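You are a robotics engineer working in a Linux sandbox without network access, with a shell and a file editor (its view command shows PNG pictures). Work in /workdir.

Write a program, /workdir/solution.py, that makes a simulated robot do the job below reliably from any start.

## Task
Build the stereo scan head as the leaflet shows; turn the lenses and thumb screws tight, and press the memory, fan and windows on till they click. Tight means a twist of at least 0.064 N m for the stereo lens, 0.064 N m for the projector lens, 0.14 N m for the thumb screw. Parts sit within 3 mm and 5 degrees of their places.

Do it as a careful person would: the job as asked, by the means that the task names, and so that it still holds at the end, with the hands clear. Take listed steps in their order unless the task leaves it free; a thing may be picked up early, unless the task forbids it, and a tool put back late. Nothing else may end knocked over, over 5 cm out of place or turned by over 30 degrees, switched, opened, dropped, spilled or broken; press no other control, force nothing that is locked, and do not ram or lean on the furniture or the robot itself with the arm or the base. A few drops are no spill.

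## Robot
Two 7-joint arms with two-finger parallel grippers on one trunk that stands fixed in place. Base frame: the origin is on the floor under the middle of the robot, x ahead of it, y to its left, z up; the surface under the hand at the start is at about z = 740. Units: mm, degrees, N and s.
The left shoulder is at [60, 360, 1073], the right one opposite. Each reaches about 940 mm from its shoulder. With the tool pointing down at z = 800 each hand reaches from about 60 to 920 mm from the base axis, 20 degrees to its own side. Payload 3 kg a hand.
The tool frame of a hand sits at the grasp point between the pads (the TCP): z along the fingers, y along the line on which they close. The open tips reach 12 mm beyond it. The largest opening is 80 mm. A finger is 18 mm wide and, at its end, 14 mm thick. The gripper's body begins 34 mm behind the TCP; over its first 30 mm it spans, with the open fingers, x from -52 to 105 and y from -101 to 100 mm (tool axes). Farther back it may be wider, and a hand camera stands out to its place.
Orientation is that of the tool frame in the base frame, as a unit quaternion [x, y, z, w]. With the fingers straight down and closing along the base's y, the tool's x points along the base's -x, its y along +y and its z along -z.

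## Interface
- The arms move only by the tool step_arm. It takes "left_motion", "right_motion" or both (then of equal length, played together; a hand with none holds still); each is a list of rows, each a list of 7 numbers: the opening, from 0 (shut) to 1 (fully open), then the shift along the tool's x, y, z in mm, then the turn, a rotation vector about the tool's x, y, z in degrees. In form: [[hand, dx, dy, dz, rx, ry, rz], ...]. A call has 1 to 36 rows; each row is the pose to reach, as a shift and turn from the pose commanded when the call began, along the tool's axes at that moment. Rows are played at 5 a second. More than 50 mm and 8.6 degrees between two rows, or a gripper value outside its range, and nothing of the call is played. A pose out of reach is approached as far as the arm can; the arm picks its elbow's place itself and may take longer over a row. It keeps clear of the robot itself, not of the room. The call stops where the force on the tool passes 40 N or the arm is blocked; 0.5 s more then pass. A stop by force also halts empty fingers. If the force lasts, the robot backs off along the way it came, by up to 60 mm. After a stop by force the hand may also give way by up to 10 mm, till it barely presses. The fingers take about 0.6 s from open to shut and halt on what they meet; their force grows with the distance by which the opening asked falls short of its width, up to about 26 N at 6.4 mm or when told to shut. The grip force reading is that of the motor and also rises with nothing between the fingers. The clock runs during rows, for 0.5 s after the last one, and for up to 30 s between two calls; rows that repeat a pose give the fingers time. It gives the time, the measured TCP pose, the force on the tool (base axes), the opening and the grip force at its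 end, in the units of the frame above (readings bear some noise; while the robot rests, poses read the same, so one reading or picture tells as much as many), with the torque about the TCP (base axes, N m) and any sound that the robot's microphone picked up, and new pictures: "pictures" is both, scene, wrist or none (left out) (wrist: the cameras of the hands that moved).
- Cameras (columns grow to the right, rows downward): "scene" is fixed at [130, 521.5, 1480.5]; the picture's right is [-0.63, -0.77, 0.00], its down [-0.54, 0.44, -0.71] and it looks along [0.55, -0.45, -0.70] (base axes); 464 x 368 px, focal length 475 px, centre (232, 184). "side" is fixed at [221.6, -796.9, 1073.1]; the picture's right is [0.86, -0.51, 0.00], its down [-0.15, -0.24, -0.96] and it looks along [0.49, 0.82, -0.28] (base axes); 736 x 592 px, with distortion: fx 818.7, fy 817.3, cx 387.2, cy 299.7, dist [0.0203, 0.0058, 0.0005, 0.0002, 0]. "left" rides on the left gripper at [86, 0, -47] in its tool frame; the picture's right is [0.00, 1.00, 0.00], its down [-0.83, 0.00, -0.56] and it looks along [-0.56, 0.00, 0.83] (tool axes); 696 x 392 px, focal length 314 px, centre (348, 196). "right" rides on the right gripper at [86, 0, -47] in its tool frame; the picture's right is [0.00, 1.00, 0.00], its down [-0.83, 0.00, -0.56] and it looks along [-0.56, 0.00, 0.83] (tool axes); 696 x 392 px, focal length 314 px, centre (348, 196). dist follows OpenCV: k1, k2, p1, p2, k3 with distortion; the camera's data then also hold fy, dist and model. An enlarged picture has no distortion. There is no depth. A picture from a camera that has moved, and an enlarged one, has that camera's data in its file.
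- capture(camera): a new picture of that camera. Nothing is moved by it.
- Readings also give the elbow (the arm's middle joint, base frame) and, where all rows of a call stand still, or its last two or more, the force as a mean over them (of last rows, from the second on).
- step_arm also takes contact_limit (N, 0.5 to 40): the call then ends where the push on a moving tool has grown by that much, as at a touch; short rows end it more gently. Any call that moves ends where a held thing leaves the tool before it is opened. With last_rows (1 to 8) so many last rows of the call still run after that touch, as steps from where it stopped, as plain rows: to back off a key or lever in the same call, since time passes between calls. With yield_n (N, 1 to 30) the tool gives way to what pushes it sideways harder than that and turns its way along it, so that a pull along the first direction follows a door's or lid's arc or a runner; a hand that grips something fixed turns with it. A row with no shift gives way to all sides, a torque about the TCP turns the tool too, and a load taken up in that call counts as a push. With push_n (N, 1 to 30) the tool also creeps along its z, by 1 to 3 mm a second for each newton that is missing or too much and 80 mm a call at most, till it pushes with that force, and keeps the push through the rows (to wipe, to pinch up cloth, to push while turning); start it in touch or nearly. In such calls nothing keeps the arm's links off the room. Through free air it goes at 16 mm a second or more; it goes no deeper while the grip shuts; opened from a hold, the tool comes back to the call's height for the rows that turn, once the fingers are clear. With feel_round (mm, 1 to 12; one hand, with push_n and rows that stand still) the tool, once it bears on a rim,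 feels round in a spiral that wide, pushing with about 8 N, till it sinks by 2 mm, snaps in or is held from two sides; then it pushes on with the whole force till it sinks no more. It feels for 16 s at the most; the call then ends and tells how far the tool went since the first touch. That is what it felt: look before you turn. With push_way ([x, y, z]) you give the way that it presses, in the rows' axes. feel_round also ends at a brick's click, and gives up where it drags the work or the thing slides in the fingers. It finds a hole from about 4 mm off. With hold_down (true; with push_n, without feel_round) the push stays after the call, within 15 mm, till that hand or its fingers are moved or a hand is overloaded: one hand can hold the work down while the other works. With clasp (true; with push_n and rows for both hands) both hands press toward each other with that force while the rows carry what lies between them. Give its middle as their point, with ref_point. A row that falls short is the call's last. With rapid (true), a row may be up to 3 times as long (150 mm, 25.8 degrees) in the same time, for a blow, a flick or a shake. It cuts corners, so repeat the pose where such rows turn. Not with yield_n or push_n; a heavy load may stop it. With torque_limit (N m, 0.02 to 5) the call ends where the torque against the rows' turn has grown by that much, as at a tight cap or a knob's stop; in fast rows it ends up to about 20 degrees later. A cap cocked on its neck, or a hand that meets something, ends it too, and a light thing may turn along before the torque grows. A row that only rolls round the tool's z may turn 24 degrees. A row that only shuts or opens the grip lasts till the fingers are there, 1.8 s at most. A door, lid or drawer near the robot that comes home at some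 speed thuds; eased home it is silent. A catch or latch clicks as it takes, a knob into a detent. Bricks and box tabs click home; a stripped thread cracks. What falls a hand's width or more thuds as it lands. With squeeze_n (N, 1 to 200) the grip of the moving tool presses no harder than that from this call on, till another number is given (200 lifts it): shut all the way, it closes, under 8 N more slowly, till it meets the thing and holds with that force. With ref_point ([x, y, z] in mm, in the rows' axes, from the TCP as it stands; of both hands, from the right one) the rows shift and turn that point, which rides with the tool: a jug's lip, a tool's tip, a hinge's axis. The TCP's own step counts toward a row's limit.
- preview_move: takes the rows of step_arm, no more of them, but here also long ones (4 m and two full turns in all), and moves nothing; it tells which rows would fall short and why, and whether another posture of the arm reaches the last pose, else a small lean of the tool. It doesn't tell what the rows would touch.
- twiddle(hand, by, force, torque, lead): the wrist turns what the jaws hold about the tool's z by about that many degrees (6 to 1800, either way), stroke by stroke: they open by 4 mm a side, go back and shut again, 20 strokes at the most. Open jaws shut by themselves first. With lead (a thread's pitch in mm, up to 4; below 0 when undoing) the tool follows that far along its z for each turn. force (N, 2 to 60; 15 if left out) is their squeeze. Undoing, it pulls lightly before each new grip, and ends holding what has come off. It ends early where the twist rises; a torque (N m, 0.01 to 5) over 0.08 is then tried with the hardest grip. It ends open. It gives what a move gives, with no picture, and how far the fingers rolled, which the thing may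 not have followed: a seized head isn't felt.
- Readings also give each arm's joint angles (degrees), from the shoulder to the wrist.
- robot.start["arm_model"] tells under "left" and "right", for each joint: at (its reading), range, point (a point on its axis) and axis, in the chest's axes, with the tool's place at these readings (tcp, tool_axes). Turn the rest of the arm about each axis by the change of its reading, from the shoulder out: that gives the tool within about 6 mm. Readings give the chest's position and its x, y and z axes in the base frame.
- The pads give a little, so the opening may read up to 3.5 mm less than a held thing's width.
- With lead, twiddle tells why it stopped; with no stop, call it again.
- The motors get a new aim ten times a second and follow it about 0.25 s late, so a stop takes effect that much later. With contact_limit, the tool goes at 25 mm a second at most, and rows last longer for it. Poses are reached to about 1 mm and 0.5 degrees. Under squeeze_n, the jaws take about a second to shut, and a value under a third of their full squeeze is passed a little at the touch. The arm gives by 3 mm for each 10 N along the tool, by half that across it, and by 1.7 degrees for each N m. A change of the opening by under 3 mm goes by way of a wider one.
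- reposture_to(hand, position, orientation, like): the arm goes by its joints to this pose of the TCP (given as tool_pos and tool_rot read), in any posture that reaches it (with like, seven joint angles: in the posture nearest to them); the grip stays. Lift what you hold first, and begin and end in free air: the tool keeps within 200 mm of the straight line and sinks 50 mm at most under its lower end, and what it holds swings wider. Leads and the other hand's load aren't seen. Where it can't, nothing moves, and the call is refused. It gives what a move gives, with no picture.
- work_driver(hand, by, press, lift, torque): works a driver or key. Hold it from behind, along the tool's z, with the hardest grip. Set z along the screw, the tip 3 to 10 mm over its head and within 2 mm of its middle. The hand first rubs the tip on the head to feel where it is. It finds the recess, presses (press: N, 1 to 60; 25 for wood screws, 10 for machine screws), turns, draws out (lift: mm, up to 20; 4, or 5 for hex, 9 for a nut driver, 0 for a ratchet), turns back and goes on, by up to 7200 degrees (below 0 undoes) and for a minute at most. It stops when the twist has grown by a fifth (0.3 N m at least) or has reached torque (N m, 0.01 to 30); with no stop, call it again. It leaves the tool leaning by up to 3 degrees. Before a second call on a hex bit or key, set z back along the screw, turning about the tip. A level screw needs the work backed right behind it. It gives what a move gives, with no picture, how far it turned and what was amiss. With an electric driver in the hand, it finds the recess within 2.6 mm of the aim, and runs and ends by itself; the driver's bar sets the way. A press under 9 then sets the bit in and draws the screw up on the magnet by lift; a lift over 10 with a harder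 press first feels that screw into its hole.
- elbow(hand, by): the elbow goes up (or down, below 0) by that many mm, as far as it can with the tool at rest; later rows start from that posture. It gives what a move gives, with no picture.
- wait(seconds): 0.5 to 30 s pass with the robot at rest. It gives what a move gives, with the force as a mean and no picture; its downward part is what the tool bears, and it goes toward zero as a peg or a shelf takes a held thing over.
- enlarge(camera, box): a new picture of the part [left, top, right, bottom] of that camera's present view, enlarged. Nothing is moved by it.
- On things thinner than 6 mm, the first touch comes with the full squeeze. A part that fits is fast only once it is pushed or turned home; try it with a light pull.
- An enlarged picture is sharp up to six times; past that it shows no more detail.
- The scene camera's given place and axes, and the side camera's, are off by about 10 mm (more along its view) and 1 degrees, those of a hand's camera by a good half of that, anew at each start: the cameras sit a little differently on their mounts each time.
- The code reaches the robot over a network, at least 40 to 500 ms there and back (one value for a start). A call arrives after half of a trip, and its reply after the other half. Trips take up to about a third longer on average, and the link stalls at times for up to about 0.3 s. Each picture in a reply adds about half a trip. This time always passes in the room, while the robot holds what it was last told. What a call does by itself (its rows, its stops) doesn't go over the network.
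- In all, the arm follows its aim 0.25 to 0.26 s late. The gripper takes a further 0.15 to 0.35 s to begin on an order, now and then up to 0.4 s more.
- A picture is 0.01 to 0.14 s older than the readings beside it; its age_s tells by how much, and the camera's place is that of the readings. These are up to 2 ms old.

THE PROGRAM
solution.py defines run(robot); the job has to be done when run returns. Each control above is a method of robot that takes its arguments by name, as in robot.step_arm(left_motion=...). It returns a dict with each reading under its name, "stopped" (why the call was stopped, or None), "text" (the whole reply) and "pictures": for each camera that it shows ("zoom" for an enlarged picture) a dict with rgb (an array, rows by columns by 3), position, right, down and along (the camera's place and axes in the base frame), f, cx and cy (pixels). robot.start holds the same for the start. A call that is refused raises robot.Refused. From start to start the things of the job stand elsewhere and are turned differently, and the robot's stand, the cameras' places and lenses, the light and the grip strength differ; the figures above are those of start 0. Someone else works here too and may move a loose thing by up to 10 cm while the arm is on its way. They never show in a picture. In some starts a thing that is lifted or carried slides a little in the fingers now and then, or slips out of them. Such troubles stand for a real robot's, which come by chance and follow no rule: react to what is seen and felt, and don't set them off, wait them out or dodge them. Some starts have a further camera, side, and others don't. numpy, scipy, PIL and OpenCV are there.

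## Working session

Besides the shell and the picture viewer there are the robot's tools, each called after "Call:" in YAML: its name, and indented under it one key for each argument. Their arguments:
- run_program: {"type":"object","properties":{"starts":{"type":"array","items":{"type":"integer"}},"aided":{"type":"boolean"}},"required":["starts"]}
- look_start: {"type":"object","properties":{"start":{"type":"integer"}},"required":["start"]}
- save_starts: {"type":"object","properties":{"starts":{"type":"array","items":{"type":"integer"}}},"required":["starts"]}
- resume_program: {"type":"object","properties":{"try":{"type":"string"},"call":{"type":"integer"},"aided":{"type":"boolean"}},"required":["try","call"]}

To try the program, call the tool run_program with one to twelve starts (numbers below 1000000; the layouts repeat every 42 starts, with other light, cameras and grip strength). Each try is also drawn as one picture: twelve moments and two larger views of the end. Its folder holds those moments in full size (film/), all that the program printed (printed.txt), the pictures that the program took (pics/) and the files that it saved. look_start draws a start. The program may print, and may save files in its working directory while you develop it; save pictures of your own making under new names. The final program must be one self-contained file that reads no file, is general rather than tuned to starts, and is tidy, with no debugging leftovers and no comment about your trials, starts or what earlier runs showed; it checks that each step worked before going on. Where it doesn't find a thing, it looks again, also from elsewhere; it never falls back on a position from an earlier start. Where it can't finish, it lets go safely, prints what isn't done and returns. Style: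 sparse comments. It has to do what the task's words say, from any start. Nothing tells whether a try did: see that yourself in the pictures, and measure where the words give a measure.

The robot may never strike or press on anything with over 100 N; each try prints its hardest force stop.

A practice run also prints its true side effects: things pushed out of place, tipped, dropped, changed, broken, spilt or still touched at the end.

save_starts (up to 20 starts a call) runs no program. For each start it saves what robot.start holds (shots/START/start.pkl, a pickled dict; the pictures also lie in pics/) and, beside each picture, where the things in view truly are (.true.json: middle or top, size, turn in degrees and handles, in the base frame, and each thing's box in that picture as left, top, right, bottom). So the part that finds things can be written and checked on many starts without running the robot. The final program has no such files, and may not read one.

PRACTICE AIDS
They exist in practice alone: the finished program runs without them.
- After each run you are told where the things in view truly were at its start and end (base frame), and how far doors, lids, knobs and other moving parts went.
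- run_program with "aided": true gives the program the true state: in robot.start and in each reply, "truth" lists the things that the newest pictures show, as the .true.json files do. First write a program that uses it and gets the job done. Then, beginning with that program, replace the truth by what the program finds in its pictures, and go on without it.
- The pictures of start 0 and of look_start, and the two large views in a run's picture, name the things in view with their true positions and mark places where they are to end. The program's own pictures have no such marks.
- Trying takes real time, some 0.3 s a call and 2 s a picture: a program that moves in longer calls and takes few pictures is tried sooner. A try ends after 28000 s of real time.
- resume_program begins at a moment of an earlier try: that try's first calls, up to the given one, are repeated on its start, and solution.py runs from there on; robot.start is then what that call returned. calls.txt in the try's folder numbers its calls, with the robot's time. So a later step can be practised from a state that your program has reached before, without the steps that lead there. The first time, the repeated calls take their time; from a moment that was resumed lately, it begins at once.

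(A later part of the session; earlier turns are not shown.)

Call:
run_program:
  starts: [10,11,12,13,14]

```text
start 10: the program ran to its end; ended at 900 s after 300 calls; force stops 0; side effects: sc sink on the floor; picture: runs/028_start10/film.png
truly, at the start (base frame, mm): scanner chassis middle [665.0, 29.0, 782.0], turned -88.0 degrees; processor board middle [665.0, 310.0, 746.0], turned -59.0 degrees; copper heat sink middle [545.0, 211.0, 750.0], turned -90.0 degrees; camera module middle [662.0, -266.0, 756.0], turned -115.0 degrees; camera module middle [688.0, -330.0, 756.0], turned -92.0 degrees; pattern projector middle [555.0, -390.0, 755.0], turned -118.0 degrees; stripe slide middle [535.0, -314.0, 748.0], turned -96.0 degrees; texture camera middle [737.0, -339.0, 768.0], turned -101.0 degrees; drying cartridge middle [755.0, -424.0, 755.0], turned -67.0 degrees; scanner cover middle [808.0, 14.0, 776.0], turned -73.0 degrees; cooling fan middle [561.0, 285.0, 746.0], turned -107.0 degrees; memory module middle [831.0, 288.0, 770.0], turned -86.0 degrees; stereo lens middle [559.0, -188.0, 757.0], turned -92.0 degrees; stereo lens middle [793.0, -285.0, 757.0], turned -100.0 degrees; projector lens middle [714.0, -263.0, 757.0], turned -99.0 degrees; thumb screw middle [825.0, 364.0, 758.0], turned -86.0 degrees
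truly, at the end (base frame, mm): scanner chassis middle [665.0, 29.0, 782.0], turned -88.0 degrees; processor board middle [663.0, 91.0, 771.0], turned -88.0 degrees; copper heat sink middle [-153.0, 379.0, 10.0], turned -5.0 degrees; camera module middle [662.0, -266.0, 756.0], turned -115.0 degrees; camera module middle [688.0, -330.0, 756.0], turned -92.0 degrees; pattern projector middle [555.0, -390.0, 755.0], turned -118.0 degrees; stripe slide middle [535.0, -314.0, 748.0], turned -96.0 degrees; texture camera middle [737.0, -339.0, 768.0], turned -101.0 degrees; drying cartridge middle [755.0, -424.0, 755.0], turned -67.0 degrees; scanner cover middle [808.0, 14.0, 776.0], turned -73.0 degrees; cooling fan middle [561.0, 285.0, 746.0], turned -107.0 degrees; memory module middle [664.0, 70.0, 778.0], turned 92.0 degrees; stereo lens middle [559.0, -188.0, 757.0], turned -92.0 degrees; stereo lens middle [793.0, -285.0, 757.0], turned -100.0 degrees; projector lens middle [714.0, -263.0, 757.0], turned -99.0 degrees; thumb screw middle [825.0, 363.0, 758.0], turned -86.0 degrees
done board*
done memory*
failed heat sink* the heat sink is nowhere to be seen

start 11: the program ran to its end; ended at 860 s after 283 calls; force stops 0; side effects: none; picture: runs/028_start11/film.png
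truly, at the start (base frame, mm): scanner chassis middle [685.0, -19.0, 782.0], turned -102.0 degrees; processor board middle [738.0, 244.0, 746.0], turned -90.0 degrees; copper heat sink middle [614.0, 229.0, 750.0], turned -107.0 degrees; camera module middle [550.0, -112.0, 756.0], turned -65.0 degrees; camera module middle [539.0, -303.0, 756.0], turned -75.0 degrees; pattern projector middle [594.0, -375.0, 755.0], turned -98.0 degrees; stripe slide middle [584.0, -312.0, 748.0], turned -53.0 degrees; texture camera middle [603.0, -248.0, 768.0], turned -102.0 degrees; drying cartridge middle [808.0, -380.0, 755.0], turned -72.0 degrees; scanner cover middle [848.0, -25.0, 776.0], turned -96.0 degrees; cooling fan middle [595.0, 338.0, 746.0], turned -87.0 degrees; memory module middle [826.0, 307.0, 770.0], turned -105.0 degrees; stereo lens middle [538.0, -177.0, 757.0], turned -123.0 degrees; stereo lens middle [682.0, -280.0, 757.0], turned -116.0 degrees; projector lens middle [760.0, -265.0, 757.0], turned -96.0 degrees; thumb screw middle [845.0, 380.0, 758.0], turned -105.0 degrees
truly, at the end (base frame, mm): scanner chassis middle [685.0, -19.0, 782.0], turned -102.0 degrees; processor board middle [738.0, 244.0, 746.0], turned -90.0 degrees; copper heat sink middle [614.0, 229.0, 750.0], turned -107.0 degrees; camera module middle [550.0, -112.0, 756.0], turned -65.0 degrees; camera module middle [543.0, -377.0, 756.0], turned -74.0 degrees; pattern projector middle [681.0, -36.0, 771.0], turned -101.0 degrees; stripe slide middle [681.0, -36.0, 787.0], turned 81.0 degrees; texture camera middle [603.0, -248.0, 768.0], turned -102.0 degrees; drying cartridge middle [808.0, -380.0, 755.0], turned -72.0 degrees; scanner cover middle [848.0, -25.0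, 776.0], turned -96.0 degrees; cooling fan middle [595.0, 338.0, 746.0], turned -87.0 degrees; memory module middle [826.0, 307.0, 770.0], turned -105.0 degrees; stereo lens middle [538.0, -177.0, 757.0], turned -123.0 degrees; stereo lens middle [682.0, -280.0, 757.0], turned -116.0 degrees; projector lens middle [681.0, -36.0, 797.0], turned -13.0 degrees; thumb screw middle [845.0, 380.0, 758.0], turned -105.0 degrees
done projector*
done slide*
done projector lens*

start 12: the program ran to its end; ended at 2714 s after 698 calls; force stops 0; side effects: sc lens0 on the floor; picture: runs/028_start12/film.png
truly, at the start (base frame, mm): scanner chassis middle [674.0, -14.0, 782.0], turned -76.0 degrees; processor board middle [692.0, 285.0, 746.0], turned -80.0 degrees; copper heat sink middle [547.0, 145.0, 750.0], turned -69.0 degrees; camera module middle [524.0, -184.0, 756.0], turned -100.0 degrees; camera module middle [534.0, -285.0, 756.0], turned -70.0 degrees; pattern projector middle [588.0, -423.0, 755.0], turned -116.0 degrees; stripe slide middle [543.0, -342.0, 748.0], turned -56.0 degrees; texture camera middle [591.0, -247.0, 768.0], turned -53.0 degrees; drying cartridge middle [833.0, -303.0, 755.0], turned -112.0 degrees; scanner cover middle [833.0, 8.0, 776.0], turned -93.0 degrees; cooling fan middle [531.0, 218.0, 746.0], turned -71.0 degrees; memory module middle [817.0, 254.0, 770.0], turned -102.0 degrees; stereo lens middle [640.0, -264.0, 757.0], turned -82.0 degrees; stereo lens middle [671.0, -318.0, 757.0], turned -81.0 degrees; projector lens middle [732.0, -266.0, 757.0], turned -107.0 degrees; thumb screw middle [833.0, 329.0, 758.0], turned -102.0 degrees
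truly, at the end (base frame, mm): scanner chassis middle [674.0, -14.0, 782.0], turned -76.0 degrees; processor board middle [692.0, 285.0, 746.0], turned -80.0 degrees; copper heat sink middle [547.0, 145.0, 750.0], turned -69.0 degrees; camera module middle [644.0, 108.0, 772.0], turned -166.0 degrees; camera module middle [534.0, -285.0, 756.0], turned -70.0 degrees; pattern projector middle [588.0, -423.0, 755.0], turned -116.0 degrees; stripe slide middle [543.0, -342.0, 748.0], turned -56.0 degrees; texture camera middle [688.0, -70.0, 784.0], turned -76.0 degrees; drying cartridge middle [695.0, -100.0, 771.0], turned 34.0 degrees; scanner cover middle [833.0, 8.0, 776.0], turned -93.0 degrees; cooling fan middle [531.0, 218.0, 746.0], turned -71.0 degrees; memory module middle [817.0, 254.0, 770.0], turned -102.0 degrees; stereo lens middle [-466.0, 689.0, 17.0], turned 39.0 degrees; stereo lens middle [671.0, -318.0, 757.0], turned -81.0 degrees; projector lens middle [732.0, -266.0, 757.0], turned -107.0 degrees; thumb screw middle [833.0, 329.0, 758.0], turned -102.0 degrees
done left camera*
done cartridge*
done texture camera*
failed left lens* the stereo lens is nowhere to be seen

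start 13: the program ran to its end; ended at 2060 s after 497 calls; force stops 0; side effects: none; picture: runs/028_start13/film.png
truly, at the start (base frame, mm): scanner chassis middle [660.0, 19.0, 782.0], turned -91.0 degrees; processor board middle [684.0, 294.0, 746.0], turned -105.0 degrees; copper heat sink middle [615.0, 260.0, 750.0], turned -115.0 degrees; camera module middle [515.0, -251.0, 756.0], turned -96.0 degrees; camera module middle [585.0, -324.0, 756.0], turned -66.0 degrees; pattern projector middle [573.0, -400.0, 755.0], turned -108.0 degrees; stripe slide middle [697.0, -385.0, 748.0], turned -122.0 degrees; texture camera middle [846.0, -282.0, 768.0], turned -118.0 degrees; drying cartridge middle [603.0, -267.0, 755.0], turned -122.0 degrees; scanner cover middle [833.0, -29.0, 776.0], turned -78.0 degrees; cooling fan middle [548.0, 243.0, 746.0], turned -97.0 degrees; memory module middle [871.0, 281.0, 770.0], turned -64.0 degrees; stereo lens middle [585.0, -153.0, 757.0], turned -100.0 degrees; stereo lens middle [694.0, -248.0, 757.0], turned -90.0 degrees; projector lens middle [749.0, -256.0, 757.0], turned -91.0 degrees; thumb screw middle [837.0, 350.0, 758.0], turned -64.0 degrees
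truly, at the end (base frame, mm): scanner chassis middle [659.0, 19.0, 782.0], turned -90.0 degrees; processor board middle [684.0, 294.0, 746.0], turned -105.0 degrees; copper heat sink middle [615.0, 260.0, 750.0], turned -115.0 degrees; camera module middle [515.0, -251.0, 756.0], turned -96.0 degrees; camera module middle [585.0, -324.0, 756.0], turned -66.0 degrees; pattern projector middle [573.0, -400.0, 755.0], turned -108.0 degrees; stripe slide middle [697.0, -385.0, 748.0], turned -122.0 degrees; texture camera middle [846.0, -282.0, 768.0], turned -118.0 degrees; drying cartridge middle [603.0, -267.0, 755.0], turned -122.0 degrees; scanner cover middle [659.0, 19.0, 792.0], turned -90.0 degrees; cooling fan middle [548.0, 243.0, 746.0], turned -97.0 degrees; memory module middle [871.0, 281.0, 770.0], turned -64.0 degrees; stereo lens middle [585.0, -153.0, 757.0], turned -100.0 degrees; stereo lens middle [694.0, -248.0, 757.0], turned -90.0 degrees; projector lens middle [749.0, -256.0, 757.0], turned -91.0 degrees; thumb screw middle [660.0, 189.0, 829.0], turned 105.0 degrees
done cover
done left screw*
failed right screw* the right screw does not get into its place

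start 14: the program ran to its end; ended at 468 s after 118 calls; force stops 0; side effects: none; picture: runs/028_start14/film.png
truly, at the start (base frame, mm): scanner chassis middle [709.0, -21.0, 782.0], turned -89.0 degrees; processor board middle [582.0, 135.0, 746.0], turned -51.0 degrees; copper heat sink middle [603.0, 253.0, 750.0], turned -109.0 degrees; camera module middle [584.0, -207.0, 756.0], turned -90.0 degrees; camera module middle [674.0, -326.0, 756.0], turned -91.0 degrees; pattern projector middle [625.0, -397.0, 755.0], turned -97.0 degrees; stripe slide middle [570.0, -386.0, 748.0], turned -106.0 degrees; texture camera middle [819.0, -259.0, 768.0], turned -108.0 degrees; drying cartridge middle [739.0, -372.0, 755.0], turned -115.0 degrees; scanner cover middle [863.0, -10.0, 776.0], turned -94.0 degrees; cooling fan middle [571.0, 308.0, 746.0], turned -108.0 degrees; memory module middle [849.0, 276.0, 770.0], turned -65.0 degrees; stereo lens middle [525.0, -148.0, 757.0], turned -117.0 degrees; stereo lens middle [725.0, -252.0, 757.0], turned -92.0 degrees; projector lens middle [617.0, -126.0, 757.0], turned -98.0 degrees; thumb screw middle [818.0, 345.0, 758.0], turned -65.0 degrees
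truly, at the end (base frame, mm): scanner chassis middle [709.0, -21.0, 782.0], turned -89.0 degrees; processor board middle [582.0, 135.0, 746.0], turned -51.0 degrees; copper heat sink middle [603.0, 253.0, 750.0], turned -109.0 degrees; camera module middle [584.0, -207.0, 756.0], turned -90.0 degrees; camera module middle [674.0, -326.0, 756.0], turned -91.0 degrees; pattern projector middle [625.0, -397.0, 755.0], turned -97.0 degrees; stripe slide middle [570.0, -386.0, 748.0], turned -106.0 degrees; texture camera middle [819.0, -259.0, 768.0], turned -108.0 degrees; drying cartridge middle [739.0, -372.0, 755.0], turned -115.0 degrees; scanner cover middle [844.0, 22.0, 769.0], turned -90.0 degrees; cooling fan middle [571.0, 308.0, 746.0], turned -108.0 degrees; memory module middle [849.0, 276.0, 770.0], turned -65.0 degrees; stereo lens middle [525.0, -148.0, 757.0], turned -117.0 degrees; stereo lens middle [725.0, -252.0, 757.0], turned -92.0 degrees; projector lens middle [617.0, -126.0, 757.0], turned -98.0 degrees; thumb screw middle [818.0, 345.0, 758.0], turned -65.0 degrees
failed cover* there is no way to grip the cover
```

```bash
cd /workdir && cat > dev/brief.sh <<'E'
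#!/bin/bash
# brief.sh TRY: the log without plain calls
awk '/^   #/{c=$1; if ($0 ~ /stopped|heard: [^s]|short|out of reach/) {sub(/ j=[-0-9,]*/,""); gsub(/  */," "); print substr($0,1,'${2:-210}')}; next} /fit #|^ *File|^    |checkpoint|in hand 0.[6-9]| sag |level/{next} {gsub(/  */," "); gsub(/array/,""); print c, substr($0,1,170)}' /workdir/runs/$1/log.txt | sed -n '/leaflet/,$p' | tail -n +2
E
chmod +x dev/brief.sh; dev/brief.sh 028_start10 | head -50; echo; dev/brief.sh 028_start11
```

```text
#36 board / processor board relay left 6.36 [-13. 0. 15.] (([-0., 0., 0.]), -58.73799432748569) 7 33.60 None
#50 board / processor board final right 9.38 [-13. -0. 15.] (([0., 0., 0.]), 91.78269442926673) 7 33.60 None
#59 DROP processor board [629.66 65.15 822.65] 40.03
#59 LOST dropped on purpose
#67  place processor board 0.59 [581.66 41.15 748. ]
#73  sighting processor board 0.83 1.00 [580.3 44.28 751. ] 179.65
#73  picture s074 accepted
#73 board / processor board handover right 9.11 [-32.08 0. -8.39] (([-28.84, -8.26, 0. ]), 105.97314324858174) 7 42.00 None
#77  still there 0.91 1.29
#88  sighting processor board 0.75 0.82 [539.2 -7.72 930.1 ] 87.49
#88  picture s089 accepted
#88  seen in hand [-1.01 0.01 -1.64] [0.03 0.01 0.45]
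#103 board / processor board relay right 9.86 [-15.66 0. 16.92] (([15., 0., 0.]), -90.0) 7 33.60 None
#123 board / processor board final right 9.38 [-13. -0. 15.] (([0., 0., 0.]), 91.71957373305825) 7 33.60 None
#140  left [-0.37 0.07] 0.09 0.82
#140 memory / memory module final left 3.88 [-0. -0. 28.] (([ 0., -0., 0.]), 4.445966659111292) 7 3 None
 #157 step_arm l 3 t=458 p=[776.1 218.9 867.4] F=[0.8 0.8 1. ] w=79.8 heard: thud
#157 DROP memory module [770.29 210.02 855.02] 39.96
#157 LOST dropped on purpose
#164  place memory module 0.38 [752.29 282.02 742. ]
#170  sighting memory module 0.73 0.87 [757.76 291.71 741.4 ] 89.67
#170  picture s171 accepted
#170 memory / memory module handover left 16.58 [10.8 0. 3.33] (([0., 0., 0.]), -105.23124893839919) 7 32.00 None
#172  still there 0.91 2.30
#185  sighting memory module 0.81 0.79 [594.16 9.03 853.62] 56.58
#185  picture s186 accepted
#185  seen in hand [ 0.04 0.02 -0.91] [-0.84 0.16 -0.52]
#203  pressed [-0.53 0.17 2.91]
#204  pressed [-0.43 0.37 -1.39]
#207  left [-0.41 -0.62] 0.22 0.93
#207 heat sink / heat sink final right 3.62 [ 0. -0. 25.5] (([-0., -0., 0.]), 88.45178003356872) 7 28 None
 #216 step_arm r 3 t=642 p=[627.2 137. 837.9] F=[-0.4 -0.5 -0.3] w=80.1 heard: thud
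#216 DROP heat sink [628.02 147.27 825.59] 39.98
#216 LOST dropped on purpose
#298 TROUBLE Traceback (most recent call last):
#298 <run_path>.Lost: dropped on purpose
#298 
#298 During handling of the above exception, another exception occurred:
#298 
#298 Traceback (most recent call last):
#298 <run_path>.Trouble: the heat sink is nowhere to be seen
#298 

#36 projector / pattern projector final right 1.47 [ 0. -0. 25.] (([-0., -0., 0.]), 82.11664818878558) 7 42 None
#46 DROP pattern projector [ 648.54 -155.98 864.94] 39.80
#46 LOST dropped on purpose
#53  place pattern projector 0.64 [ 660.54 -131.98 778. ]
#59  sighting pattern projector 0.79 1.00 [ 658.02 -138.02 790.23] 158.23
#59  picture s060 accepted
#59 projector / pattern projector handover right 2.80 [ 9.98 0. -5.58] (([ 0.04, 14.75, 0. ]), 47.79706787622157) 7 41.30 None
#61  still there 0.95 0.54
#74  sighting pattern projector 0.83 0.97 [538.41 -14.33 896.86] 95.82
#74  picture s075 accepted
#74  seen in hand [-0.48 -0.17 0.93] [0.61 0.27 0.57]
#91 projector / pattern projector final left 1.74 [-0. -0. 25.] (([-0., 0., 0.]), -90.16213861770684) 7 38 None
#110  left [-0.07 -0.6 ] 0.56 0.86
#110 slide / stripe slide final right 7.39 [ 0.39 -0.68 20.24] (([ 2.5 , -4.33, 0. ]), 30.000000001760338) 7 14 None
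#113 slide / stripe slide final right 7.73 [ 1.7 -0. 20.88] (([7.91, 6.12, 0. ]), 127.7592001627463) 7 14 None
#119  stripes -1.22
#123 DROP stripe slide [ 640.02 -176.04 859.87] 39.82
#123 LOST dropped on purpose
#130  place stripe slide 0.51 [ 586.02 -212.04 748. ]
#136  sighting stripe slide 0.82 0.97 [ 588.52 -213.82 755.12] 178.98
#136  picture s137 accepted
#136 slide / stripe slide handover right 14.08 [ 0.74 0.43 -4.05] (([-11.03, -16.68, 0. ]), 146.53062939300423) 3.50 14.00 None
#139  still there 0.92 1.71
 #141 step_arm r 10 {'contact_limit': 8} t=394 p=[ 587.5 -213.3 766.8] F=[ 0. -0.2 0.9] w=21.4 stopped in row 8 (right hand): the force on the tool changed by as much as was asked; the commanded pose now lies o
#141 LOST the fingers met something at the stripe slide
#148  place stripe slide 0.60 [ 588.39 -213.82 748. ]
#154  sighting stripe slide 0.81 0.97 [ 588.37 -213.87 755.13] 179.92
#154  picture s155 accepted
#154 slide / stripe slide handover right 13.98 [-0.74 -0.43 -4.05] (([-10.43, -17.07, 0. ]), 148.5752141612404) 3.50 14.00 None
#156  still there 0.93 2.04
#169  sighting stripe slide 0.92 0.95 [599.62 -6.61 896.51] 100.20
#169  picture s170 accepted
#169  seen in hand [-0.52 -0.07 0.25] [-0.53 0.03 -0.13]
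#187 slide / stripe slide final right 7.26 [-0.68 0.39 20.24] (([-4.32, -2.52, 0. ]), 120.3242609038501) 7 14 None
#189 slide / stripe slide final left 6.95 [ 0.76 0.2 20.24] (([ 5. , -0.03, 0. ]), -90.31855373813035) 7 14 None
#197  stripes -1.90
#214  left [-0.23 -0.77] 1.97 0.68
#214 projector lens / projector lens final right 0.18 [ 0. -0. 33.] (([ 0., -0., 0.]), 60.00000000125232) 7 31 None
#224 DROP projector lens [ 734.11 -185.02 853.42] 54.84
#224 LOST dropped on purpose
#231  place projector lens 0.44 [ 764.11 -335.02 754. ]
#237  sighting projector lens 0.68 0.84 [ 766.4 -326.46 755.65] 90.17
#237  picture s238 accepted
#237 projector lens / projector lens relay right 4.60 [10.39 0. 23. ] (([29.2 , 6.89, 0. ]), 103.2716811285819) 7 31.00 None
#239  still there 0.90 0.32
#248  SLID 1.10 0.83
#262  sighting projector lens 0.67 0.86 [516.98 29.67 740.19] 0.63
#262  picture s263 accepted
#262 projector lens / projector lens final right 0.16 [ 0. -0. 33.] (([-0., -0., 0.]), 92.70598065020616) 7 31 None
 #280 twiddle r {'by': 720, 'force': 15, 'torque': 0.1024, 'lead': 0.9} t=854 p=[681.2 -36.2 814.4] F=[ 0.4 -1.3 -0.4] w=47.3 fingers rolled: 711.0 | strokes: 7 | stopped: the twist at the wrist rose to the tor
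#281  left [-0.87 0.27] 0 0.80
```

```bash
cd /workdir && ls runs | tail -20 && wc -l src/*.py && cat dev/brief.sh
```

```text
025_start4
025_start5
025_start6
025_start7
025_start8
025_start9
026_start0
027_start10
027_start11
027_start12
027_start13
027_start14
027_start15
027_start16
027_start17
028_start10
028_start11
028_start12
028_start13
028_start14
    83 src/a_head.py
   310 src/b_vision.py
   189 src/c_things.py
   246 src/c_x_fallen.py
   212 src/d_arm.py
   159 src/e_plan.py
   236 src/e_x_rescue.py
   615 src/f_job.py
    11 src/g_run.py
  2061 total
#!/bin/bash
# brief.sh TRY: the log without plain calls
awk '/^   #/{c=$1; if ($0 ~ /stopped|heard: [^s]|short|out of reach/) {sub(/ j=[-0-9,]*/,""); gsub(/  */," "); print substr($0,1,'${2:-210}')}; next} /fit #|^ *File|^    |checkpoint|in hand 0.[6-9]| sag |level/{next} {gsub(/  */," "); gsub(/array/,""); print c, substr($0,1,170)}' /workdir/runs/$1/log.txt | sed -n '/leaflet/,$p' | tail -n +2
```

```bash
cd /workdir && cat src/a_head.py src/b_vision.py
```

```text
"""Builds the stereo scan head.

Every thing is found by fitting a 3D edge model to the hand cameras' pictures; the same fit calibrates the
cameras and measures how a part sits in the fingers. Poses are 4x4 matrices, in mm.
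"""
import collections
import contextlib
import copy
import functools
import math

import cv2
import numpy as np
from scipy.spatial.transform import Rotation

TABLE = 740.0


# ---------------------------------------------------------------- poses

def unit(v):
    return v / np.maximum(np.linalg.norm(v, axis=-1, keepdims=True), 1e-9)


def turn(rotvec):
    T = np.eye(4)
    T[:3, :3] = Rotation.from_rotvec(rotvec, degrees=True).as_matrix()
    return T


def pose(x=0.0, y=0.0, z=0.0, yaw=0.0):
    T = turn([0, 0, yaw])
    T[:3, 3] = x, y, z
    return T


def raised(T, height):
    return pose(z=height) @ T


def distance(A, B):
    return math.hypot(*(A[:2, 3] - B[:2, 3]))


def inv(T):
    return np.linalg.inv(T)


def apply(T, points):
    return np.asarray(points, float) @ T[:3, :3].T + T[:3, 3]


def rotvec_of(T):
    return Rotation.from_matrix(T[:3, :3]).as_rotvec(degrees=True)


def yaw_of(T):
    return math.degrees(math.atan2(T[1, 0], T[0, 0]))


def tilt_of(T):
    return math.degrees(math.acos(np.clip(T[2, 2], -1, 1)))


def wrap(angle, period=360.0):
    return (angle + period / 2) % period - period / 2


def upright(T, z):
    return pose(*T[:2, 3], z, yaw_of(T))


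def patch(xs, ys, zs):
    return np.stack(np.meshgrid(xs, ys, zs), -1).reshape(-1, 3).astype(float)


def nudge(T, step):
    """T shifted and turned (radians) along its own axes."""
    D = turn(np.degrees(step[3:6]))
    D[:3, 3] = step[:3]
    return T @ D


# ---------------------------------------------------------------- edge models

def box(w, d, z0, z1, x=0.0, y=0.0):
    return 'box', x, y, w / 2, d / 2, z0, z1


def rod(r, z0, z1, x=0.0, y=0.0):
    return 'rod', x, y, r, r, z0, z1


def rect(w, d, z, x=0.0, y=0.0):
    return box(w, d, z, z, x, y)


def ring(r, z, x=0.0, y=0.0):
    return rod(r, z, z, x, y)


def line(a, b, gap):
    a, b = np.array(a, float), np.array(b, float)
    length = np.linalg.norm(b - a)
    trim = min(1.2, length / 4)
    n = int(np.clip((length - 2 * trim) / gap, 3, 40)) + 1 if length > 2.5 else 0
    along = unit(b - a)
    return a + np.outer(trim + (np.arange(n) + 0.5) / max(n, 1) * (length - 2 * trim), along), np.tile(along, (n, 1))


def outline(shape, z, gap):
    kind, x, y, a, b = shape[:5]
    if kind == 'rod':
        n = max(12, int(2 * math.pi * a / gap))
        t = (np.arange(n) + 0.5) * 2 * math.pi / n
        return [(np.c_[x + a * np.cos(t), y + a * np.sin(t), np.full(n, z)], np.c_[-np.sin(t), np.cos(t), 0 * t])]
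    c = [(x - a, y - b, z), (x + a, y - b, z), (x + a, y + b, z), (x - a, y + b, z)]
    return [line(c[i], c[(i + 1) % 4], gap) for i in range(4)]


def signed_distance(solids, points):
    def corner(p, q):
        return np.hypot(np.maximum(p, 0), np.maximum(q, 0)) + np.minimum(np.maximum(p, q), 0)
    least = np.inf
    for kind, x, y, a, b, z0, z1 in solids:
        dx, dy, dz = (np.abs(points[..., i] - middle) for i, middle in enumerate((x, y, (z0 + z1) / 2)))
        aside = np.hypot(dx, dy) - a if kind == 'rod' else corner(dx - a, dy - b)
        least = np.minimum(least, corner(aside, dz - (z1 - z0) / 2))
    return least


def hidden(shape, points, eye, shrink=0.25):
    """Which points the solid hides from the eye."""
    kind, x, y, a, b, z0, z1 = shape
    o = points - [x, y, (z0 + z1) / 2]
    d = eye - points
    d = np.where(np.abs(d) < 1e-6, 1e-6, d)
    half = np.array([a, b, (z1 - z0) / 2]) - shrink
    t0, t1 = (-half - o) / d, (half - o) / d
    near, far = np.minimum(t0, t1).max(-1), np.maximum(t0, t1).min(-1)
    if kind == 'rod':
        qa, qb = (d[..., :2] ** 2).sum(-1), (o[..., :2] * d[..., :2]).sum(-1)
        root = np.sqrt(np.maximum(qb ** 2 - qa * ((o[..., :2] ** 2).sum(-1) - half[0] ** 2), 0))
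        near, far = np.maximum(near, (-qb - root) / qa), np.minimum(far, (-qb + root) / qa)
    return (far > near + 1e-9) & (far > 0) & (near < 1)


def unhidden(points, eye, blockers):
    seen = np.ones(np.shape(points)[:-1], bool)
    for T, solids in blockers:
        local, local_eye = apply(inv(T), points), apply(inv(T), eye)
        for s in solids:
            seen &= ~hidden(s, local, local_eye, 0)
    return seen


class Model:
    """Solids and flat marks. Those in `mute` only hide what lies behind them."""

    def __init__(self, shapes, mute=(), gap=2.0):
        self.shapes, self.gap = list(shapes), gap
        self.solids = [s for s in list(shapes) + list(mute) if s[6] > s[5]]
        self.fixed = []
        for s in self.shapes:
            kind, x, y, a, b, z0, z1 = s
            parts = outline(s, z1, gap)
            if z1 > z0:
                parts += outline(s, z0, gap)
                if kind == 'box':
                    parts += [line((x + i * a, y + j * b, z0), (x + i * a, y + j * b, z1), gap)
                              for i in (-1, 1) for j in (-1, 1)]
            self.fixed.append(parts)

    def edges(self, eye):
        points, ways, owner = [], [], []
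        for i, (s, parts) in enumerate(zip(self.shapes, self.fixed)):
            kind, x, y, r, _, z0, z1 = s
            if kind == 'rod' and z1 > z0:
                towards = math.atan2(eye[1] - y, eye[0] - x)
                spread = math.acos(min(1, r / max(math.hypot(eye[0] - x, eye[1] - y), 1e-6)))
                feet = [(x + r * math.cos(t), y + r * math.sin(t)) for t in (towards - spread, towards + spread)]
                parts = parts + [line((*f, z0), (*f, z1), self.gap) for f in feet]
            for p, w in parts:
                points.append(p), ways.append(w), owner.append(np.full(len(p), i))
        points, ways, owner = np.concatenate(points), np.concatenate(ways), np.concatenate(owner)
        seen = np.linalg.norm(np.cross(ways, unit(eye - points)), axis=1) > 0.25
        for s in self.solids:
            seen &= ~hidden(s, points, eye)
        return points[seen], ways[seen], owner[seen]


# ---------------------------------------------------------------- pictures

TONES = np.float32([[9, 20, 11], [9, -20, 11], [9, 0, -22]])  # brightness and two colour differences


def sample(image, uv):
    flat = np.asarray(uv, np.float32).reshape(-1, 2)
    padded = np.resize(flat, (len(flat) // 1000 + 1, 1000, 2))
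    out = cv2.remap(image, padded, None, cv2.INTER_LINEAR, borderMode=cv2.BORDER_REPLICATE)
    return out.reshape((-1,) + image.shape[2:])[:len(flat)].reshape(uv.shape[:-1] + image.shape[2:])


class View:
    """A picture. `mount` is the camera's shared correction: shift, turn and focal scale."""

    def __init__(self, picture, mount, blockers=()):
        self.rgb = picture['rgb'].astype(np.float32)
        self.tone = cv2.GaussianBlur(np.sqrt(self.rgb + 8) @ TONES, (0, 0), 0.7)
        self.given = np.eye(4)
        axes = np.array([picture['right'], picture['down'], picture['along']]).T
        self.given[:3, :3] = Rotation.from_matrix(axes).as_matrix()
        self.given[:3, 3] = picture['position']
        self.focal, self.centre = picture['f'], np.array([picture['cx'], picture['cy']]) - 0.5
        self.size = np.array(self.rgb.shape[1::-1])
        self.mount, self.blockers, self.masks, self.cameras = mount, list(blockers), {}, {}

    def colours_only(self):
        view = copy.copy(self)
        view.tone = self.tone * np.float32([0, 1, 1])
        return view

    @property
    def camera(self):
        key = self.mount.tobytes()
        if key not in self.cameras:
            self.cameras[key] = nudge(self.given, self.mount)
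        return self.cameras[key]

    def hsv(self):
        """Hue, saturation and value, with the table taken as a grey of value 1."""
        pixels = self.rgb[::4, ::4].reshape(-1, 3)
        pale = pixels[np.ptp(pixels, axis=1) < 0.25 * pixels.max(1)]
        grey = np.median(pale if len(pale) > 50 else pixels, axis=0)
        return cv2.split(cv2.cvtColor(cv2.blur(self.rgb, (2, 2)) / grey.astype(np.float32), cv2.COLOR_RGB2HSV))

    @property
    def f(self):
        return self.focal * (1 + self.mount[6])

    def project(self, points):
        q = apply(inv(self.camera), points)
        return self.centre + self.f * q[..., :2] / np.maximum(q[..., 2:], 1.0)

    def on_plane(self, uv, z):
        C = self.camera
        ray = np.concatenate([(np.asarray(uv) - self.centre) / self.f, np.ones(np.shape(uv)[:-1] + (1,))], -1) @ C[:3, :3].T
        return C[:3, 3] + ray * (z - C[2, 3]) / np.minimum(ray[..., 2:], -1e-3)

    def shows(self, points, margin=3):
        uv = self.project(points)
        return ((uv > margin) & (uv < self.size - 1 - margin)).all(-1) & unhidden(points, self.camera[:3, 3], self.blockers)


# ---------------------------------------------------------------- fitting

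class Edges:
    """A model's visible edge points in a view, with their pixels and the pixels' normals."""

    def __init__(self, model, T, view):
        C = view.camera
        points, ways, owner = model.edges(apply(inv(T), C[:3, 3]))
        self.all = len(points)
        points, ways = apply(T, points), ways @ T[:3, :3].T
        seen = view.shows(points)
        self.view, self.points, self.owner = view, points[seen], owner[seen]
        self.uv = view.project(self.points)
        self.way = unit(view.project(self.points + 0.1 * ways[seen]) - self.uv)
        self.normal = self.way[:, ::-1] * [1, -1]
        self.scale = view.f / np.maximum(apply(inv(C), self.points)[:, 2], 1.0)

    def match(self, reach):
        """Looks along each normal for the picture's edge, up to `reach` mm away."""
        span = np.maximum(reach * self.scale, 1.5)
        n = int(min(2 * span.max(), 40)) + 2 if len(span) else 3
        steps = np.linspace(-1, 1, 2 * n + 1)
        at = self.uv[:, None] + (span[:, None] * steps)[..., None] * self.normal[:, None]
        slope = 0
        for side in (-1.2, 0, 1.2):
            p = at + side * self.way[:, None]
            half = 0.75 * self.normal[:, None]
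            slope = slope + sample(self.view.tone, p + half) - sample(self.view.tone, p - half)
        slope = np.linalg.norm(slope, axis=-1) / 3
        inner = slope[:, 1:-1]
        peak = (inner >= slope[:, :-2]) & (inner > slope[:, 2:])
        worth = peak * inner / (inner + 15) * np.exp(-1.2 * steps[1:-1] ** 2)
        k, rows = worth.argmax(1) + 1, np.arange(len(span))
        a, b, c = slope[rows, k - 1], slope[rows, k], slope[rows, k + 1]
        sub = np.clip((a - c) / (2 * np.minimum(a - 2 * b + c, -1e-6)), -0.5, 0.5)
        self.found = self.uv + ((steps[k] + sub / n) * span)[:, None] * self.normal
        self.weight = peak[rows, k - 1] * b ** 2 / (b ** 2 + 8 ** 2)
        return self

    def linearise(self, T):
        """Misses in mm and their derivatives by the thing's pose and by the camera's mount."""
        C, f = self.view.camera, self.view.f
        q = apply(inv(C), self.points)
        flat = q[:, :2] / q[:, 2:]
        miss = ((self.found - self.view.centre - f * flat) * self.normal).sum(1) / self.scale
        radial = (flat * self.normal).sum(1)
        g = np.c_[self.normal, -radial]
        by_mount = np.c_[-g, -np.cross(q, g), radial * q[:, 2]]
        g = g @ C[:3, :3].T @ T[:3, :3]
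        return miss, np.c_[g, np.cross(apply(inv(T), self.points), g)], by_mount

    def trust(self, miss, reach):
        width = np.maximum(0.35 * reach, 0.5 / self.scale)
        return self.weight / (1 + (miss / width) ** 2) ** 2 / (0.3 ** 2 + (0.6 / self.scale) ** 2)


FLAT = np.array([20, 20, 1e-3, 1e-5, 1e-5, 0.5])


def fit(model, T, views, free=FLAT, plane=None, reaches=(2.5, 1.5, 1.0, 0.7)):
    """Refines the pose; `free` is how far it may go along and about the axes of `plane`, else the level ones."""
    plane = pose(*T[:3, 3], yaw_of(T)) if plane is None else plane
    rest, gone = inv(plane) @ T, np.zeros(6)
    for reach in reaches:
        matches = [Edges(model, plane @ rest, v).match(reach) for v in views]
        terms = [m.linearise(plane) for m in matches]
        step = np.zeros(6)
        for _ in range(4):
            H = np.diag(1 / np.square(free))
            b = -H @ gone
            for m, (miss, J, _) in zip(matches, terms):
                w = m.trust(miss - J @ step, reach)
                H = H + (J.T * w) @ J
                b = b + (J.T * w) @ miss
            step = np.linalg.solve(H, b)
        plane, gone = nudge(plane, step), gone + step
    return plane @ rest


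def support(model, T, views):
    """The share of the model's visible edges that the pictures bear out, and the share that is in view."""
    good = seen = every = 0
    for v in views:
        m = Edges(model, T, v).match(0.9)
        miss = m.linearise(T)[0]
        good += (m.weight * np.exp(-(miss / np.maximum(0.6, 1.0 / m.scale)) ** 2)).sum()
        seen, every = seen + len(miss), every + m.all
    return good / max(seen, 1), seen / max(every, 1)


def contrast(model, T, views, shifts, step, count=130):
    """For each of the shifts, `step` apart, how much the pictures change across the model's edges."""
    total, used = np.zeros(len(shifts)), 1e-6
    for v in views:
        e = Edges(model, T, v)
        if len(e.uv):
            pick = np.unique(np.linspace(0, len(e.uv) - 1, count).astype(int))
            uv = v.project(e.points[pick] + shifts[:, None])
            half = max(0.9, 0.6 * step * np.median(e.scale)) * e.normal[pick]
            slope = np.linalg.norm(sample(v.tone, uv + half) - sample(v.tone, uv - half), axis=-1)
            total, used = total + (slope / (slope + 25)).sum(1), used + len(pick)
    return total / used


def search(model, T, views, radius, step=1.0, yaws=(0,)):
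    """The best of all level shifts up to `radius` and of the given turns about the vertical."""
    plane, axis = pose(*T[:3, 3], yaw_of(T)), np.arange(-radius, radius + step / 2, step)
    shifts = patch(axis, axis, [0]) @ plane[:3, :3].T
    turned = [plane @ pose(yaw=yaw) @ inv(plane) @ T for yaw in yaws]
    scores = np.array([contrast(model, A, views, shifts, step) for A in turned])
    i, k = np.unravel_index(scores.argmax(), scores.shape)
    return pose(*shifts[k]) @ turned[i]


def adjust(model, T, views, reaches, alone=None):
    """Refines the views' camera mount together with the pose of a thing on the table.

    `alone` gives the poses at which each view by itself shows the thing, while the mount is still far off."""
    mount, prior = views[0].mount, 1 / np.square([8, 8, 10, 0.02, 0.02, 0.02, 0.01, 30, 30, 0.05])
    for reach in reaches:
        terms = []
        for view, A in zip(views, alone or [T] * len(views)):
            m = Edges(model, A, view).match(reach)
            m.points = apply(T @ inv(A), m.points)
            miss, by_pose, by_mount = m.linearise(T)
            terms.append((m, miss, np.c_[by_mount, by_pose[:, [0, 1, 5]]]))
        step = np.zeros(10)
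        for k in range(6):
            H, b = np.diag(prior), -prior * np.r_[mount, 0, 0, 0]
            for m, miss, J in terms:
                w = m.trust(miss - J @ step, 40 / 2 ** k if alone else reach)
                H, b = H + (J.T * w) @ J, b + (J.T * w) @ miss
            step = np.linalg.solve(H, b)
        mount += step[:7]
        T, alone = nudge(T, [*step[7:9], 0, 0, 0, step[9]]), None
    return T
```

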